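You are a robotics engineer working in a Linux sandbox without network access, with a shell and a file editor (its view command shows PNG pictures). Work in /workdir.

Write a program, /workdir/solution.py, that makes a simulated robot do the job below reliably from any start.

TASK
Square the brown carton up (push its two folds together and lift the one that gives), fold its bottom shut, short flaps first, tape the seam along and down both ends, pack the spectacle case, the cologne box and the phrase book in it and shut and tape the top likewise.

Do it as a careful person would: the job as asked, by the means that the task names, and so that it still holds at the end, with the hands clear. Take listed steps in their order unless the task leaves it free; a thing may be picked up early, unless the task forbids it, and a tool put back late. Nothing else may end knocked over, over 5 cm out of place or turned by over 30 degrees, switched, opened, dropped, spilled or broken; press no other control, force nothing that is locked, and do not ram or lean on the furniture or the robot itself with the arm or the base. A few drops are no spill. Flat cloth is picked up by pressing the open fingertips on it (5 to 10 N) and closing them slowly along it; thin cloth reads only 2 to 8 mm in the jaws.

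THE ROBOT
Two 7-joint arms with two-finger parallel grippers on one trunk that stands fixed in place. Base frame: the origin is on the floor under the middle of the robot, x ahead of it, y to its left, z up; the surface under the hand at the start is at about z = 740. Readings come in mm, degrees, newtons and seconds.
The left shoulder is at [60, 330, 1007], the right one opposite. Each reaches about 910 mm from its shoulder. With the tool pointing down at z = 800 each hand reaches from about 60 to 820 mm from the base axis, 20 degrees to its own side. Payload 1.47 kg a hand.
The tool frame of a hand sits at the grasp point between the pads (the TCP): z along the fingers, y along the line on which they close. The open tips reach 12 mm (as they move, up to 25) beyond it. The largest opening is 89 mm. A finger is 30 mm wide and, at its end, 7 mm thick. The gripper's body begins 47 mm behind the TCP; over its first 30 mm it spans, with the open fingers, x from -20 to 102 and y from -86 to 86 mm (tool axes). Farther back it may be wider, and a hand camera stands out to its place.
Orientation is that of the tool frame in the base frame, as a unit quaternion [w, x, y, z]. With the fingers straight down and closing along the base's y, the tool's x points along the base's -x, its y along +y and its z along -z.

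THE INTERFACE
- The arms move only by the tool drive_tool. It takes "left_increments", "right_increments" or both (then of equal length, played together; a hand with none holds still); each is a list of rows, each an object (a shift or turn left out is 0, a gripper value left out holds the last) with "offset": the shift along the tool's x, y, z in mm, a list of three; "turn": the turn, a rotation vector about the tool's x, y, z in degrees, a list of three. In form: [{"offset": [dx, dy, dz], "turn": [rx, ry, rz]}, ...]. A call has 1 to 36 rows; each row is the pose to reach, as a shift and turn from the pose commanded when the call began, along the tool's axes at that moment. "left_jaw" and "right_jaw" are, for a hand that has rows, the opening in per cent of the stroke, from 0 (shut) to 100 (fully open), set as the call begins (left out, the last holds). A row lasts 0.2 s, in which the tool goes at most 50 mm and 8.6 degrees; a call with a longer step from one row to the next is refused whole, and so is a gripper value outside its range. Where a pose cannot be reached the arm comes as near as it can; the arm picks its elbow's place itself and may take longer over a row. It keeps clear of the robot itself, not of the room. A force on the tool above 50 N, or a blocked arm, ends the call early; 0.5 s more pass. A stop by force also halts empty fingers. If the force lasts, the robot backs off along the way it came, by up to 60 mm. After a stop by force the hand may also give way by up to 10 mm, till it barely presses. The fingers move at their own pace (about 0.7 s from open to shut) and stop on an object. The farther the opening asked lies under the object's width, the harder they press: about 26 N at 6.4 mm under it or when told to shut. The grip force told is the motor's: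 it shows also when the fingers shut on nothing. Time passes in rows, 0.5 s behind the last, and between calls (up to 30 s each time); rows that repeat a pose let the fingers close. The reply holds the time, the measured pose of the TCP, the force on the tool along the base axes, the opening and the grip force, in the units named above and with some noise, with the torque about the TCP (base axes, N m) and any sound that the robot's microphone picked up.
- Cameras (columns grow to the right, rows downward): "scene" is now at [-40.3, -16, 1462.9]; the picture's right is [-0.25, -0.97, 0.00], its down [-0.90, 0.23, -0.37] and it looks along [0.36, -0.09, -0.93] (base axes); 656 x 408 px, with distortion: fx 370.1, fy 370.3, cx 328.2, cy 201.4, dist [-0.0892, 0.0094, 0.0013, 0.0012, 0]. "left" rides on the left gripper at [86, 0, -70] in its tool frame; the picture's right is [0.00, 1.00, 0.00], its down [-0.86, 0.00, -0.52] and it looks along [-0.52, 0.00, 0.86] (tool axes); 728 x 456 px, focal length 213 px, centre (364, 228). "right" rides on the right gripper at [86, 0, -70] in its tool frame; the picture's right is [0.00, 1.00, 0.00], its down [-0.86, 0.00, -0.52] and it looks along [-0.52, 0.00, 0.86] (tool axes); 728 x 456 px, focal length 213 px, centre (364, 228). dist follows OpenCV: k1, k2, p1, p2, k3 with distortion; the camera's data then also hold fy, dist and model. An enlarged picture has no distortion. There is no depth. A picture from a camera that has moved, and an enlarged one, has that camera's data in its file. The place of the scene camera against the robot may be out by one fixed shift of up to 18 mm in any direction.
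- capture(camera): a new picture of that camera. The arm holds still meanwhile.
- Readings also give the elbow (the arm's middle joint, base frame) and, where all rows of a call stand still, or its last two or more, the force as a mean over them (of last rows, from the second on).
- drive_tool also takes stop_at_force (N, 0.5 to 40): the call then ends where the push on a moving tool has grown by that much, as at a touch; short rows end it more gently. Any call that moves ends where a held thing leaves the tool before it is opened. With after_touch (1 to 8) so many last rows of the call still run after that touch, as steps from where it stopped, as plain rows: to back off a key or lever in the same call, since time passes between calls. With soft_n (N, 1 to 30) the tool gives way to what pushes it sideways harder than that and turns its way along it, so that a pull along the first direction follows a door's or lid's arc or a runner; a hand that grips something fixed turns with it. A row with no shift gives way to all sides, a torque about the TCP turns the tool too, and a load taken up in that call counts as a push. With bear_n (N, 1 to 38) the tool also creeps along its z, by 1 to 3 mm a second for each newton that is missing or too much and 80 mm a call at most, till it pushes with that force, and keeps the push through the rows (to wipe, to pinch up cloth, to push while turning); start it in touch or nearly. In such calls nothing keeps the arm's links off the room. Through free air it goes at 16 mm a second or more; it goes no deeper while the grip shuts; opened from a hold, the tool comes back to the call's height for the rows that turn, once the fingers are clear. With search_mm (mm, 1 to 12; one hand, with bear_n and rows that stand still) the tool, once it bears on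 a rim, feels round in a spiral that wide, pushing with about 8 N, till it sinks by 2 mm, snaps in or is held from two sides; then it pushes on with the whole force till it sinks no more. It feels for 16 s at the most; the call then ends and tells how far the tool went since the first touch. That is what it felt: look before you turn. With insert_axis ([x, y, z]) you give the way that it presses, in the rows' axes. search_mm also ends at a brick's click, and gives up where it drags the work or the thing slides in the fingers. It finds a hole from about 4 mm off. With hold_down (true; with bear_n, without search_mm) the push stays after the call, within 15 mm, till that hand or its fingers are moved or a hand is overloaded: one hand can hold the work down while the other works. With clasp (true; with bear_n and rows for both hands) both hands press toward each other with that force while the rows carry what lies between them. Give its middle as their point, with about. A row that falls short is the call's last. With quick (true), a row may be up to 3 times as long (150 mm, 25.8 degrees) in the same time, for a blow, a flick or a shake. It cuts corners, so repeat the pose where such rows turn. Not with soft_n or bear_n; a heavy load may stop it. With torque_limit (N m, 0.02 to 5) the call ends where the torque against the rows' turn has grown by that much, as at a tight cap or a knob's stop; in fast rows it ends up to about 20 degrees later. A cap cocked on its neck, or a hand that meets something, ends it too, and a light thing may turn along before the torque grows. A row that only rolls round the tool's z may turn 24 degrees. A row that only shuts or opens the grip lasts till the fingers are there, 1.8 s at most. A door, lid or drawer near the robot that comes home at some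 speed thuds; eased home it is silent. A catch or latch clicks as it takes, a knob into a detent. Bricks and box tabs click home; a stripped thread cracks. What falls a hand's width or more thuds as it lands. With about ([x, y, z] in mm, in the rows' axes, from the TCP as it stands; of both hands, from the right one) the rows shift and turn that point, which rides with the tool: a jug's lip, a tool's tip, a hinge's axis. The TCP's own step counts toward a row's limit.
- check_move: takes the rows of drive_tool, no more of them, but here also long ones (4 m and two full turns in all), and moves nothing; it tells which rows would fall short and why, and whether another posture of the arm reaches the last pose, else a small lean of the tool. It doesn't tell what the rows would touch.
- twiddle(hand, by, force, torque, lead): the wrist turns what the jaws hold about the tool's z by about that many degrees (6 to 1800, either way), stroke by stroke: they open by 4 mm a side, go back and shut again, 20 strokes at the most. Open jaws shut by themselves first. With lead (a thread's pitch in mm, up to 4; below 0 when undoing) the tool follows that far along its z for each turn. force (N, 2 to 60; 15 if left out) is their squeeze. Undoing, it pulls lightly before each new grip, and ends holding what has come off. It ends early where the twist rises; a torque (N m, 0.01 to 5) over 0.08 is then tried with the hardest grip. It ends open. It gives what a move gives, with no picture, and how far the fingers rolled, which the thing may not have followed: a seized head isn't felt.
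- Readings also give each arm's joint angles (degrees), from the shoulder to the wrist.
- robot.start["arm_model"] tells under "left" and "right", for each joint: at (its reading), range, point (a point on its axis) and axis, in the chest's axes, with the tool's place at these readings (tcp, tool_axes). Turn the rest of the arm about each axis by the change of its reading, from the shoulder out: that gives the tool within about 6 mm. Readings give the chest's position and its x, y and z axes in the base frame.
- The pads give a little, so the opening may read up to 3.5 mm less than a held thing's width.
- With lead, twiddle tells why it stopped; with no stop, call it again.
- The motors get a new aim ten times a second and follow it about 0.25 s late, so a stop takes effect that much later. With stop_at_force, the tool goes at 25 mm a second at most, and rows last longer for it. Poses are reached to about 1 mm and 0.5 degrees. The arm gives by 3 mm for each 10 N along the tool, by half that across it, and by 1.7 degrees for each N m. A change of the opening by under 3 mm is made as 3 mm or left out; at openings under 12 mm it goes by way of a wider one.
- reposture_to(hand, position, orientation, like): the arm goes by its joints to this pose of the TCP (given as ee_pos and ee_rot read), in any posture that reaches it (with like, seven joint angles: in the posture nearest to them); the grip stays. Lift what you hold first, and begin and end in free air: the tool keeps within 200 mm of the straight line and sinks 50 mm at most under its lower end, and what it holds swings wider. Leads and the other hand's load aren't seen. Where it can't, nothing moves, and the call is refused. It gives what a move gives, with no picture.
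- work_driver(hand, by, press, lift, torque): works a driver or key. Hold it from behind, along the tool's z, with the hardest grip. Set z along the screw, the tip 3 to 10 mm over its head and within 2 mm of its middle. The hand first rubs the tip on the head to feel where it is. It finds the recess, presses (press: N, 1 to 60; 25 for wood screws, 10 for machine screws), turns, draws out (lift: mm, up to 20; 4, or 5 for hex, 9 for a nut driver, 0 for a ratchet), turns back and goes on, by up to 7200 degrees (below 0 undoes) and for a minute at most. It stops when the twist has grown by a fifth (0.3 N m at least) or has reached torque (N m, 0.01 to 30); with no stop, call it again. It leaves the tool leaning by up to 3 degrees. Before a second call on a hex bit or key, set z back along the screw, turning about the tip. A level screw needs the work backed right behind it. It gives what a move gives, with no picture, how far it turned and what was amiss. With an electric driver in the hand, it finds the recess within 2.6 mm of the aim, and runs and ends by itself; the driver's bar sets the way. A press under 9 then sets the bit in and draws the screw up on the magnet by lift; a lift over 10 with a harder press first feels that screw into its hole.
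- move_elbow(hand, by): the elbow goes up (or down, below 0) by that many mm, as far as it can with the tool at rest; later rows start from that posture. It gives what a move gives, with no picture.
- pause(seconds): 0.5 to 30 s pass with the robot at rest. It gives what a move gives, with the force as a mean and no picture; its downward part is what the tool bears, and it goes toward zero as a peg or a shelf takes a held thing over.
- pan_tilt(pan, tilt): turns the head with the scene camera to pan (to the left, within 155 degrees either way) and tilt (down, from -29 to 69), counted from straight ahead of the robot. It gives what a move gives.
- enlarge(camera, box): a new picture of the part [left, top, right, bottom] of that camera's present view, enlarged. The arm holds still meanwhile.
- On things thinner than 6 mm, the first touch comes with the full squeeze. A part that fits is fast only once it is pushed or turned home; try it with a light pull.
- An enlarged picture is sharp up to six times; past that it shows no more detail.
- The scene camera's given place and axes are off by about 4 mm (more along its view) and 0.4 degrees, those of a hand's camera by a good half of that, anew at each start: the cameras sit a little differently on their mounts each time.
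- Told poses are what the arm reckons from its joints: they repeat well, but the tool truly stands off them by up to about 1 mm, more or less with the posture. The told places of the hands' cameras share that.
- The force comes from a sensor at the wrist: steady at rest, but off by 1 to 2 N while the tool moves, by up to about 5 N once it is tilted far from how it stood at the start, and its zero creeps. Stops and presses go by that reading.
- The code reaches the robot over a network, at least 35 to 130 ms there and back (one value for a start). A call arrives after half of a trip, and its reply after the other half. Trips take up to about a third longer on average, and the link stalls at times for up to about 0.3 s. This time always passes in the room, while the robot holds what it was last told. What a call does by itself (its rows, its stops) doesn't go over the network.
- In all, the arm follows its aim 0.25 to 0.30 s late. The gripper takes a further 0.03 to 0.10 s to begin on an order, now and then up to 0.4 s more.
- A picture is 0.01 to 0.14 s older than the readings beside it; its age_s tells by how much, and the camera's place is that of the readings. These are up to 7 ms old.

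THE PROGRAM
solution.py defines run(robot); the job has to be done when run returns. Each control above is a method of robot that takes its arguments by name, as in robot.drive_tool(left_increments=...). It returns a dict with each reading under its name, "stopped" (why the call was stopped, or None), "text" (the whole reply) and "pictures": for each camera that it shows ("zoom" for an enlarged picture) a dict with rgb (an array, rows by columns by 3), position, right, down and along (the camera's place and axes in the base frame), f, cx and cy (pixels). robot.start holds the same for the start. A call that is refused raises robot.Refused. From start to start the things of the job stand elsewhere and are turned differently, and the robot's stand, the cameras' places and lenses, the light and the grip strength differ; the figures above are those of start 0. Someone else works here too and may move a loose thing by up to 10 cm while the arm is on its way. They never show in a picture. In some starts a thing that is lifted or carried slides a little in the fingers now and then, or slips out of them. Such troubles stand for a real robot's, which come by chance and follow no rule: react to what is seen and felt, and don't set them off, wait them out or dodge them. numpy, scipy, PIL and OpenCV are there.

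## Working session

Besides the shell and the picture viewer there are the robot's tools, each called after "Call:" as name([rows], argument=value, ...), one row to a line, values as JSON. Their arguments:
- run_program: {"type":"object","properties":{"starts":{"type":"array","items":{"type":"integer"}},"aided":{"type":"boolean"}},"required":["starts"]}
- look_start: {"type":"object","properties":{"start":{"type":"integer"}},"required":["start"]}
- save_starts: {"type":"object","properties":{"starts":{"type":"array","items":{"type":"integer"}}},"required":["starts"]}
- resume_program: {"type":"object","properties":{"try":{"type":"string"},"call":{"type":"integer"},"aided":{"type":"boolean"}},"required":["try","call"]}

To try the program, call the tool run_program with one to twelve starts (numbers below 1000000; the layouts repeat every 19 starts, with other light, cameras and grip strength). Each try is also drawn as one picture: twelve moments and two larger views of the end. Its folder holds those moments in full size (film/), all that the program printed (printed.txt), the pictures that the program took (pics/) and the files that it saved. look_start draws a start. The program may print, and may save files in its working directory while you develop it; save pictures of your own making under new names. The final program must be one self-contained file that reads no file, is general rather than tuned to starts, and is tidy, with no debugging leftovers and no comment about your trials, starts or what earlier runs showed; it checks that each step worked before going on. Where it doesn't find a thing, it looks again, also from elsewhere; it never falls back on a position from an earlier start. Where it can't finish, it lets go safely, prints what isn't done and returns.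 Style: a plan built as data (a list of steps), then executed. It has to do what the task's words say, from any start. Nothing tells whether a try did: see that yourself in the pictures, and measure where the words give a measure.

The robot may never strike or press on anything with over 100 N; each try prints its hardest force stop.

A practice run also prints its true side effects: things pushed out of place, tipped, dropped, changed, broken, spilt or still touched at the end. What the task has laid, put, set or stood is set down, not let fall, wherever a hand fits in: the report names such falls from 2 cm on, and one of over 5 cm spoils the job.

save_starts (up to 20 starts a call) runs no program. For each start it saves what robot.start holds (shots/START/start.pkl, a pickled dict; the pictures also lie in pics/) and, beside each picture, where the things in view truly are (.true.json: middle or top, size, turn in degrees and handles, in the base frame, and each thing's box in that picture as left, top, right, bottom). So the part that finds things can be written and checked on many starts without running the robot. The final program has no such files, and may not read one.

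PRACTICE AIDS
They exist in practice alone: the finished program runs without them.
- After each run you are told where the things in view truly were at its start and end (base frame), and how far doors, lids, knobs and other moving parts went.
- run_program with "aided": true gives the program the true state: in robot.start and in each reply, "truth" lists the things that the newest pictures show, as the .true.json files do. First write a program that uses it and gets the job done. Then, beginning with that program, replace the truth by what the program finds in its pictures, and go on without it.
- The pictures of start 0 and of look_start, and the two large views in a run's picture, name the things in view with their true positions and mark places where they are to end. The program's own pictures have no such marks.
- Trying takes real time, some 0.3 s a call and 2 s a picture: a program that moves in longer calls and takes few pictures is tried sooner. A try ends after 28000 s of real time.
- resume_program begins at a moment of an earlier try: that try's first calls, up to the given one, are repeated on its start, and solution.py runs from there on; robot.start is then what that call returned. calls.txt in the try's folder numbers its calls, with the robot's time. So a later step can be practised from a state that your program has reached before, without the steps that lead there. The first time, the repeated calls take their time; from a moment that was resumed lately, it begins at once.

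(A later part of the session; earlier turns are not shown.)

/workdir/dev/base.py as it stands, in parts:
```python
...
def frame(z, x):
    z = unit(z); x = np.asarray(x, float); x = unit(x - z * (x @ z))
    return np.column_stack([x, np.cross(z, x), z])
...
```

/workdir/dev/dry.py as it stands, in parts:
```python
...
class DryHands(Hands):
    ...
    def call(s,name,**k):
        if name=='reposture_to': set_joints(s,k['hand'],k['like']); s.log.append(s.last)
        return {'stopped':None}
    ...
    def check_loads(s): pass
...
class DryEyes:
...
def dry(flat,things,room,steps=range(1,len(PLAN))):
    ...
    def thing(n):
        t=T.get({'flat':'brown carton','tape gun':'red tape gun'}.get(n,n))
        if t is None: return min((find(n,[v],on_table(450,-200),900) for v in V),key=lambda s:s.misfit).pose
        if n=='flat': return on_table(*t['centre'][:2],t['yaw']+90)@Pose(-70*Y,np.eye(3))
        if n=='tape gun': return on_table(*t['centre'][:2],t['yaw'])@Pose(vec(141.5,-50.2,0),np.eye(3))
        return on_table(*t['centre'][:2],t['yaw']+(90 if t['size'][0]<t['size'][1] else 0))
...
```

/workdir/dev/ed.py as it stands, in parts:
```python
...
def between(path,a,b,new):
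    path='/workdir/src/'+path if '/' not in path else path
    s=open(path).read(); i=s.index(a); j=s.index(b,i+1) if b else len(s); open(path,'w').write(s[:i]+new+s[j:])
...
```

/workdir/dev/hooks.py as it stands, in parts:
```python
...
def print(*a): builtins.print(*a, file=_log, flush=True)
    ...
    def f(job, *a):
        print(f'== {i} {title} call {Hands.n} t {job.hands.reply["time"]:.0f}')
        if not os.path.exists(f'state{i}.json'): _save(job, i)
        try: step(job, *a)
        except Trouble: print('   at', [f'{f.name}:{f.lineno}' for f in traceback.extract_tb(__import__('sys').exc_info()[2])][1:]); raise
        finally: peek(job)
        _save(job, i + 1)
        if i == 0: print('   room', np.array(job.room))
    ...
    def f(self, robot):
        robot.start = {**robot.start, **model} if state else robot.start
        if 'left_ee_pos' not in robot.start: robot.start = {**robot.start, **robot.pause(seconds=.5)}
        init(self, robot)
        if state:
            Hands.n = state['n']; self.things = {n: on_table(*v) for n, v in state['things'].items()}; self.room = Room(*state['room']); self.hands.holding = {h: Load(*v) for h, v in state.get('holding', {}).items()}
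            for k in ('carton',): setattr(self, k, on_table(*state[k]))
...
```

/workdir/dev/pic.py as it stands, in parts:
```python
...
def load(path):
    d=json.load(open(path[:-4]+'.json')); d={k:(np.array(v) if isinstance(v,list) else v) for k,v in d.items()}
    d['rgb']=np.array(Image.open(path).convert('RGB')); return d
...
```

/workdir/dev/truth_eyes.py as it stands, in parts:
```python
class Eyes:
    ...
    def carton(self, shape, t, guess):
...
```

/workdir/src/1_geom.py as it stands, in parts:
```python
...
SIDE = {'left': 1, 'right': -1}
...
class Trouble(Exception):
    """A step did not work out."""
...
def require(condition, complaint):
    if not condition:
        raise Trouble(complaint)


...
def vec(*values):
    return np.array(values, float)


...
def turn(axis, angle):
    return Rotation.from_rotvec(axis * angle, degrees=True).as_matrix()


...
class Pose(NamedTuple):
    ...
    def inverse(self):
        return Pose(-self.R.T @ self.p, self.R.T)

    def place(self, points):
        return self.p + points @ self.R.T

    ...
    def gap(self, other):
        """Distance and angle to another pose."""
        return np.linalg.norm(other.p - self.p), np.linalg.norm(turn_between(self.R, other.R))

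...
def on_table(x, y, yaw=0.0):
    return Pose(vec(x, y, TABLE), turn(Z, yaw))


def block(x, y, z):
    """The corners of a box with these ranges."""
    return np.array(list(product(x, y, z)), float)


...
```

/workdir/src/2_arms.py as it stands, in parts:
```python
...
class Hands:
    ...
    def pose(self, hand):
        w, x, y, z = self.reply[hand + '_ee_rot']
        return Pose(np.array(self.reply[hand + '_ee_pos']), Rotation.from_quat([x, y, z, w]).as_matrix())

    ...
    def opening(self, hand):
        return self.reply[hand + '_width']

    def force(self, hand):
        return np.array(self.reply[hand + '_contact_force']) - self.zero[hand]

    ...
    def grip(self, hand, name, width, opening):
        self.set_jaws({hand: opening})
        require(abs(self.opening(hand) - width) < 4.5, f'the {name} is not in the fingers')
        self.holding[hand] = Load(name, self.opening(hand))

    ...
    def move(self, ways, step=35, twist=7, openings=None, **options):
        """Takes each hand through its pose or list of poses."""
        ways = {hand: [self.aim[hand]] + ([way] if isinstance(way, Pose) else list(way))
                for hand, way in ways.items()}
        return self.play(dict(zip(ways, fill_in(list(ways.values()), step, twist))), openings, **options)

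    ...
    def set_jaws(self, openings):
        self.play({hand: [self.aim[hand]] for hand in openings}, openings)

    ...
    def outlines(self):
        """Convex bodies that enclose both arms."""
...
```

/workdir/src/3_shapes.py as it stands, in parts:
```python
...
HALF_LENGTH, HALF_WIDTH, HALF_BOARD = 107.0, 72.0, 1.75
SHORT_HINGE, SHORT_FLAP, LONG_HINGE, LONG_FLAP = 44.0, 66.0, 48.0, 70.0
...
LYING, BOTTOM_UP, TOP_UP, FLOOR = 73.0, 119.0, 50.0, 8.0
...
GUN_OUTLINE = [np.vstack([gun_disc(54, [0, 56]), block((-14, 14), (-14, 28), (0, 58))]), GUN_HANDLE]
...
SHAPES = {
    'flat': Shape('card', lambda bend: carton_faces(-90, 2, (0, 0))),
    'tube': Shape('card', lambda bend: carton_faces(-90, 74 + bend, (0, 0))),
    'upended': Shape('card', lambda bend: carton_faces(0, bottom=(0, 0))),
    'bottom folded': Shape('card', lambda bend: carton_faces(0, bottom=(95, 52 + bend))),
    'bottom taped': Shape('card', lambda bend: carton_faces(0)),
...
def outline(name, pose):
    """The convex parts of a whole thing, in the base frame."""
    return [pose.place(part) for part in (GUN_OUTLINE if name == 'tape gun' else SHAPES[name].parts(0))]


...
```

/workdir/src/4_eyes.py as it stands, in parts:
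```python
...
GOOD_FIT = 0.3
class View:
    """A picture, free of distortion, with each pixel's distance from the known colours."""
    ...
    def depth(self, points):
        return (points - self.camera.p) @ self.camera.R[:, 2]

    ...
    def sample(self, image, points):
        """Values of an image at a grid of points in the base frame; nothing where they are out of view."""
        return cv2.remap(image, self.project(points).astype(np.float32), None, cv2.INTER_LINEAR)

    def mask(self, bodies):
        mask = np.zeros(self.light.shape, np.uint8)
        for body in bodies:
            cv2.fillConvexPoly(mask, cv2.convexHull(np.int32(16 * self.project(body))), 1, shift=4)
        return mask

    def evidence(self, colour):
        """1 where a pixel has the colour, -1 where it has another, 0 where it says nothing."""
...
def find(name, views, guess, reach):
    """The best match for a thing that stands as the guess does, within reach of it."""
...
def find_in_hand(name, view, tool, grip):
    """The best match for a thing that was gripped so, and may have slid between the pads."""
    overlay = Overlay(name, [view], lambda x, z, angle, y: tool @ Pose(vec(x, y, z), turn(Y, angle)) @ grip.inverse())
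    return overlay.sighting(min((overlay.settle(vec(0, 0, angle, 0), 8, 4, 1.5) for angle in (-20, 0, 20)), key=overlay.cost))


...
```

View /tmp/s.png

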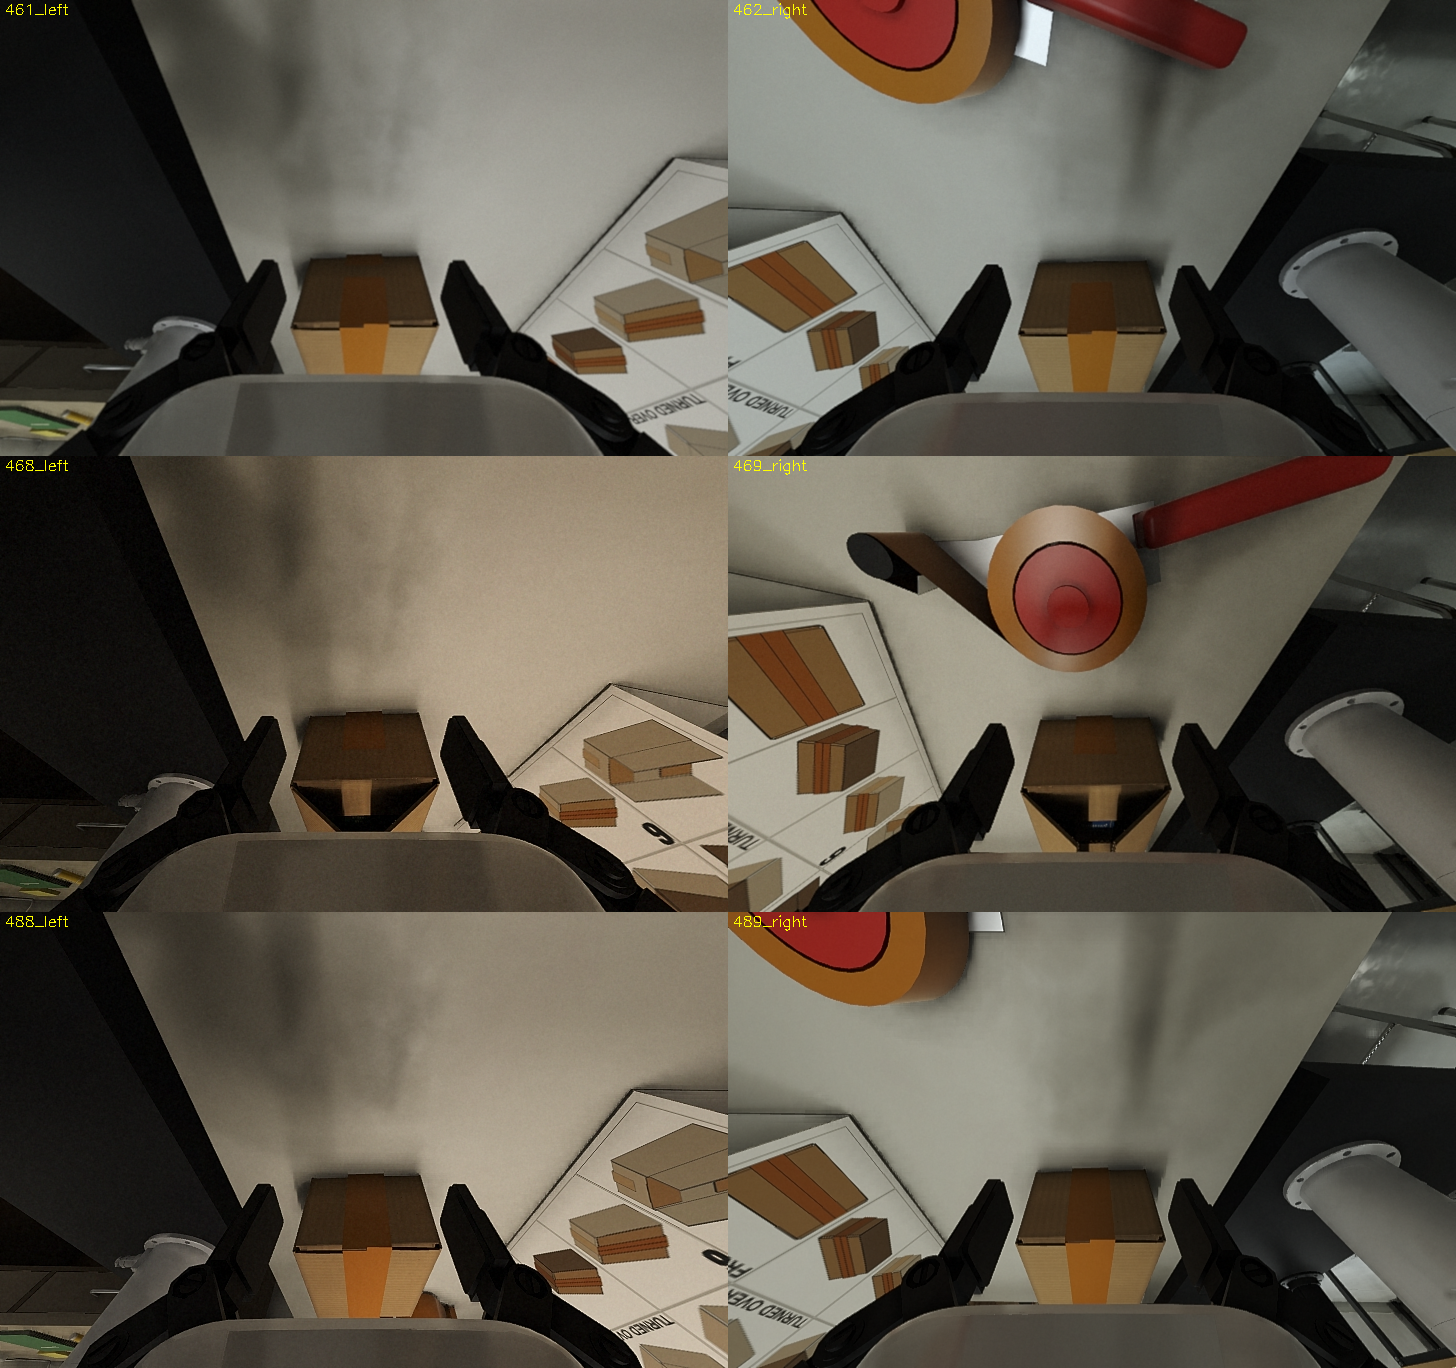

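```bash
cd /workdir && cat > dev/t_tape.py <<'E'
exec(open('/workdir/dev/offline.py').read())
import ast
def gaps(view,carton,top,side):
    end=HALF_LENGTH+HALF_BOARD
    way=np.array([vec(0,side*end,top-d) for d in (80,68,56,44,34,24,12)]+[vec(0,side*y,top) for y in range(96,-1,-16)])
    pts=carton.place(way[:,None]+np.outer([-12,-6,6,12,-52,-42,42,52],X))
    a=view.sample(view.distance['card']-view.distance['tape'],pts)
    return np.median(a[:,:4],1)-np.median(a[:,4:],1)
for s in (38,39,42,43,44,45,48,46):
    d=f'/workdir/runs/051_start{s}/'
    P=[load(sorted(glob.glob(d+f'pics/*_{h}.png'))[-1]) for h in SIDE]
    V=[]
    for p in P:
        tool=Pose(p['position'],np.column_stack([p[k] for k in('right','down','along')]))@Pose(vec(86,0,-70),np.column_stack([Y,vec(-.857,0,-.515),vec(-.515,0,.857)])).inverse()
        V.append(View(p,[tool.place(block((-45, 31), (-56, 56), (-68, -46)))]))
    c=on_table(*json.load(open(d+'state18.json'))['carton'])
    t=time.time(); f=find('top folded',V,c,140); g=find('top taped',V,c,140)
    print(s,'bend %.0f misfit %.2f / taped %.2f'%(f.bend,f.misfit,g.misfit),f.pose.p-c.p,'%.1fs'%(time.time()-t))
    for v,side in zip(V,(1,-1)): print('   ',(100*gaps(v,f.pose,TOP_UP+LONG_HINGE+HALF_BOARD,side)).astype(int))
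E
python3 dev/t_tape.py
```

```text
38 bend -11 misfit 0.09 / taped 0.09 [-1.   2.8  0. ] 1.3s
    [  0   2  67  67  76  76  87 101 100 100 100 100  97   0]
    [ -2   0  72  68  71  73  76 101 101 101 101 102 102 102]
39 bend -10 misfit 0.16 / taped 0.17 [-2.2 -7.   0. ] 1.8s
    [ 63  72  74  80  89  84  88 106 106 106 106 106 106 106]
    [ 46  54  51  58  71  81  87 106 106 106 106   0   0   0]
42 bend -10 misfit 0.07 / taped 0.07 [ 1.4 -2.8  0. ] 1.5s
    [ 33  47  48  53  76  80  95 104 104 104 104 104 104 103]
    [ 59  56  64  63  62  63  61 102 104 104 104 104 104 104]
43 bend 124 misfit 0.08 / taped 0.09 [ 0.2 -3.7  0. ] 1.8s
    [ 50  57  78  62  82 101  96 106 103 101 103  95  95 101]
    [ 70  70  74  77  77  78  81 106 106 106 106 106 106   3]
44 bend -4 misfit 0.05 / taped 0.05 [-4.  -0.1  0. ] 1.8s
    [ 54  57  71  70  78  89  87 106 106 106 105 104  99  98]
    [ 61  68  69  78  55  63  70 106 106 106 106 106 106 105]
45 bend -14 misfit 0.08 / taped 0.09 [ 1.6 -3.1  0. ] 1.6s
    [ 46  53  55  59  77  78  84  94 103  98 100 102  96  94]
    [ 64  72  77  69  71  71  69 105 104 105 105 105 105 105]
48 bend 31 misfit 0.07 / taped 0.07 [-0.5  3.7  0. ] 1.7s
    [ 58  70  83  72  85  84  86 101  95  93  87  91  92  85]
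    [ 54  49  63  60  68  70  71 102 100 101  97  99 101 100]
46 bend 82 misfit 0.08 / taped 0.08 [-2.4  3.8  0. ] 1.8s
    [ 50  59  73  63   0   6   1  -3   0 -18  -2 -20   0   0]
    [ 55  69  73  68  -1  -2   1   0  -2   0  -9   0 -12   0]
```

```bash
cd /workdir && cp -r src /tmp/src_bak_052
dev/do <<'E'
sub(G,"""from contextlib import suppress
from itertools import product
""","""from contextlib import suppress
from dataclasses import dataclass
from itertools import product
""")
sub(G,"""def on_table(x, y, yaw=0.0):
""","""def turned(axis, angle):
    return Pose(np.zeros(3), turn(axis, angle))


STILL = turned(Z, 0)


def on_table(x, y, yaw=0.0):
""")
sub(G,"""def in_turn(*moves):""","""def clearance(points, pose, corners):
    \"\"\"How far the points stay off the box that encloses these corners in a frame; below zero inside it.\"\"\"
    local = pose.inverse().place(points)
    return np.maximum(corners.min(0) - local, local - corners.max(0)).max(1).min()


def in_turn(*moves):""")

between(A,"class Load(NamedTuple):","class Hands:",'''class Grip(NamedTuple):
    tool: Pose       # in the thing's frame
    hover: Pose      # from where the hand's camera looks for the thing
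    width: float     # of the thing between the pads
    wide: float      # the opening on the way down
    tight: float     # the opening that is asked for to hold it


@dataclass
class Load:
    hand: str
    name: str
    grip: Grip
    opening: float
    first_seen: Pose = None    # the thing in the tool's frame, before it was lifted
    slid: Pose = STILL         # what the tool has to make up for since then


''')
sub(A,"        self.holding, self.heard = {}, []\n","        self.load = None\n")
sub(A,"""        for sounds in re.findall(r'heard:(.*)', reply['text']):
            self.heard += re.findall(r'[a-z]+', sounds)
""","")
sub(A,"self.check_loads()","self.check_load()",0)
between(A,"    def grip(self, hand","    def ease_off",'''    def grip(self, hand, name, grip):
        self.set_jaws({hand: grip.tight})
        self.load = Load(hand, name, grip, self.opening(hand))

    def let_go(self, opening):
        hand, self.load = self.load.hand, None
        self.set_jaws({hand: opening})

    def holds(self, hand):
        return self.load is not None and self.load.hand == hand

    def slid(self, hand):
        return self.load.slid if self.holds(hand) else STILL

    def check_load(self):
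        load = self.load
        if load and self.opening(load.hand) < load.opening - 3.5:
            self.load = None
            raise Trouble(f'the {load.name} slipped out of the fingers')

''')
sub(A,"np.linalg.norm(self.force(hand)) > 6}","np.linalg.norm(self.force(hand)) > 9}")
sub(A,"""    def shift(self, offsets""","""    def feel_way(self, ways, step=15):
        \"\"\"Moves slowly where nothing should be met.\"\"\"
        require(not self.move(ways, step, stop_at_force=10), 'something is in the way')

    def shift(self, offsets""")
sub(A,"(80 if hand in self.holding else 0)","(80 if self.holds(hand) else 0)")
sub(A,"math.sqrt(reach ** 2 - out[2] ** 2)","math.sqrt(max(reach ** 2 - out[2] ** 2, 0))")

sub(S,'''def outline(name, pose):
    """The convex parts of a whole thing, in the base frame."""
    return [pose.place(part) for part in (GUN_OUTLINE if name == 'tape gun' else SHAPES[name].parts(0))]
''','''def outline(name, pose=STILL):
    """The convex parts of a whole thing."""
    return [pose.place(part) for part in (GUN_OUTLINE if name == 'tape gun' else SHAPES[name].parts(0))]
''')

between(E,"class Eyes:",None,'''def shows_tape(view, carton, points):
    """Whether each of these points of the carton has more of the tape's tint than the card on both sides of it."""
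    across = carton.place(points[:, None] + np.outer([-12, -6, 6, 12, -52, -42, 42, 52], X))
    tint = view.sample(view.distance['card'] - view.distance['tape'], across)
    return np.all(np.median(tint[:, :4], 1) - np.median(tint[:, 4:], 1) > 0.25)


def area_inside(view, carton, colour):
    """Square millimetres of a colour that show through the mouth of the open carton."""
    mouth = carton.place(block((-HALF_WIDTH, HALF_WIDTH), (-HALF_LENGTH, HALF_LENGTH), [TOP_UP + SHORT_HINGE]))
    if view.depth(mouth).min() < 15:
        return 0.0
    return np.sum(view.evidence(colour)[view.mask([mouth]) > 0] > 0.5) * (view.depth(carton.p + TOP_UP * Z) / view.f) ** 2


class Eyes:
    def __init__(self, hands):
        self.hands = hands

    def view(self, camera, hidden=()):
        return View(self.hands.call('capture', camera=camera)['pictures'][camera], [*self.hands.outlines(), *hidden])

    def look(self, cameras):
        """Views in which the arms and their load say nothing."""
        load = self.hands.load
        held = outline(load.name, self.hands.pose(load.hand) @ (load.grip.tool @ load.slid).inverse()) if load else []
        return [self.view(camera, held) for camera in cameras]

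    def load_in_hand(self):
        """The load's pose in the tool's frame, or None."""
        load = self.hands.load
        tool = self.hands.pose(load.hand)
        sighting = find_in_hand(load.name, self.view(load.hand), tool, load.grip.tool)
        return tool.inverse() @ sighting.pose if sighting.misfit < GOOD_FIT else None

    def watch_load(self):
        """Notes how far the load has slid, and gives that as a distance and an angle."""
        load, seen = self.hands.load, self.load_in_hand()
        if seen:
            slid = load.first_seen @ seen.inverse()
            load.slid = slid if np.any(np.greater(STILL.gap(slid), (4, 2.5))) else STILL
        return STILL.gap(load.slid)
''')
E
cat dev/t_inhand.py | head -40; python3 - <<'E'
exec(open('/workdir/dev/dry.py').read().split('class DryHands')[0])
L=pickle.load(open('/workdir/dev/layouts.pkl','rb'))
for k in range(19):
    f,t,r=L[k]; print(k,np.array(f).astype(int),*[f"{n[:4]}{np.array(p).astype(int)}" for n,p in t.items()],np.array(r).astype(int))
E
```

```text
exec(open('/workdir/dev/offline.py').read())
CAM=Pose(vec(86,0,-70),np.column_stack([vec(0,1,0),unit(vec(-.86,0,-.52)),unit(vec(-.52,0,.86))]))
def cases(pattern=('051_start*','049_start2[24]'),pick=slice(1,7,2)):
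  for d in [d for p in pattern for d in sorted(glob.glob('/workdir/runs/'+p))]:
    T=[json.loads(l) for l in open(d+'/truth.jsonl')]; pics=sorted(p for p in glob.glob(d+'/pics/*.png') if not p.split('/')[-1].startswith('000'))
    sel=[(g,p) for t,p in zip(T,pics) for g in t['truth'] if 'gun' in g['name'] and 'right' in p and g['centre'][2]>800][pick]
    for g,p in sel:
        pic=load(p); cam=Pose(pic['position'],np.column_stack([pic[k] for k in('right','down','along')])); tool=cam@CAM.inverse()
        half=11; parts=[block((-45,31),(-56,56),(-68,-46))]+[q*vec(1,s,1) for s in(1,-1) for q in(block((-17,17),(half-2,half+14),(-22,27)),block((-16,16),(half,half+45),(-55,-30)))]
        v=View(pic,[tool.place(q) for q in parts]); G=tool@GRIP_IN_GUN.inverse(); loc=lambda P:G.inverse().place(np.array(P))
        c,h=loc(g['centre']),loc(g['handles'][0]); ang=np.degrees(np.arctan2(c[2]-h[2],c[0]-h[0])); R=turn(Y,-ang)
        true=G@Pose(vec(c[0],50.2,c[2])-R@vec(-141.5,50.2,29),R)
        yield d[-7:],v,tool,true,ang,c[1],h[1],np.hypot(*(c-h)[[0,2]])
def report():
    rows={}
    for n,v,tool,true,ang,*_ in cases():
        s=find_in_hand('tape gun',v,tool,GRIP_IN_GUN); e=true.inverse()@s.pose
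        rows.setdefault(n,[]).append(f"{ang:5.1f}:{np.array([*(e.place(29*Z)-29*Z)[[0,2]],np.degrees(np.arctan2(e.R[2,0],e.R[0,0]))])}{s.misfit:.2f}")
    for n,r in rows.items(): print(n,*r)
if __name__=='__main__' and len(sys.argv)>1: report()
0 [ 471 -217   12] tape[ 587 -637  -13] spec[381 153  10] colo[289  31 152] phra[539 101 115] [204 226 666  61]
1 [ 390 -110    0] tape[ 612 -470    9] spec[370 235  -2] colo[584 142  -9] phra[579 252 -23] [216 340 702 196]
2 [ 455 -318   -2] tape[ 723 -682   -5] spec[ 412   34 -180] colo[402 -61   4] phra[ 602    9 -117] [269 127 734 -89]
3 [ 364 -226  -12] tape[ 594 -550   15] spec[364 185 -34] colo[506  60  -8] phra[618 166 113] [268 282 694 178]
4 [ 455 -321   13] tape[ 626 -558   34] spec[382  56  19] colo[426 -73 171] phra[ 561   -3 -179] [ 206  123  683 -107]
5 [ 463 -231  -12] tape[ 557 -599   10] spec[456 157   7] colo[421  33 108] phra[576  36 -49] [211 228 667 202]
6 [ 524 -270    1] tape[ 680 -587   36] spec[407  57 166] colo[ 552  103 -118] phra[676 -10 115] [ 311  190  782 -107]
7 [ 440 -253   28] tape[ 657 -645    1] spec[ 301   98 -162] colo[316 -11 -13] phra[562  38 139] [206 170 659  82]
8 [ 393 -203    9] tape[ 550 -507   18] spec[ 286  146 -161] colo[453  92 -34] phra[572 122  84] [207 228 612   1]
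9 [ 427 -226   15] tape[ 688 -528    9] spec[ 601  173 -174] colo[392  52 -84] phra[548  58  78] [316 240 778  25]
10 [ 471 -159   13] tape[ 648 -621  -13] spec[367 142 104] colo[ 497   94 -165] phra[ 633  129 -105] [249 269 678 205]
11 [ 559 -252  -13] tape[ 674 -584    7] spec[409  49  21] colo[612  78 114] phra[738  97  83] [313 178 715  52]
12 [ 472 -174  -19] tape[ 679 -441   34] spec[352 152 177] colo[543  79 -29] phra[685 155 173] [250 278 751 130]
13 [ 517 -198    3] tape[ 623 -531   -6] spec[ 381   82 -142] colo[ 624   48 -161] phra[637 174  -6] [262 261 703 -23]
14 [ 496 -297   -9] tape[ 616 -597    2] spec[321  55 101] colo[466   5 -40] phra[619  68 116] [253 187 715 -38]
15 [ 567 -297   10] tape[ 806 -538   27] spec[ 403  137 -162] colo[417 -11  53] phra[560  -1  59] [318 233 738  70]
16 [ 466 -242  -12] tape[ 620 -443   59] spec[335 131 141] colo[535 173 173] phra[ 505   34 -131] [205 233 646 196]
17 [ 503 -195  -19] tape[ 691 -616  -13] spec[ 420  186 -179] colo[443  87  31] phra[ 656  189 -131] [320 275 743 112]
18 [ 349 -232    9] tape[ 663 -602   10] spec[340 138   8] colo[351  33  12] phra[ 655   81 -131] [208 223 517  46]
```

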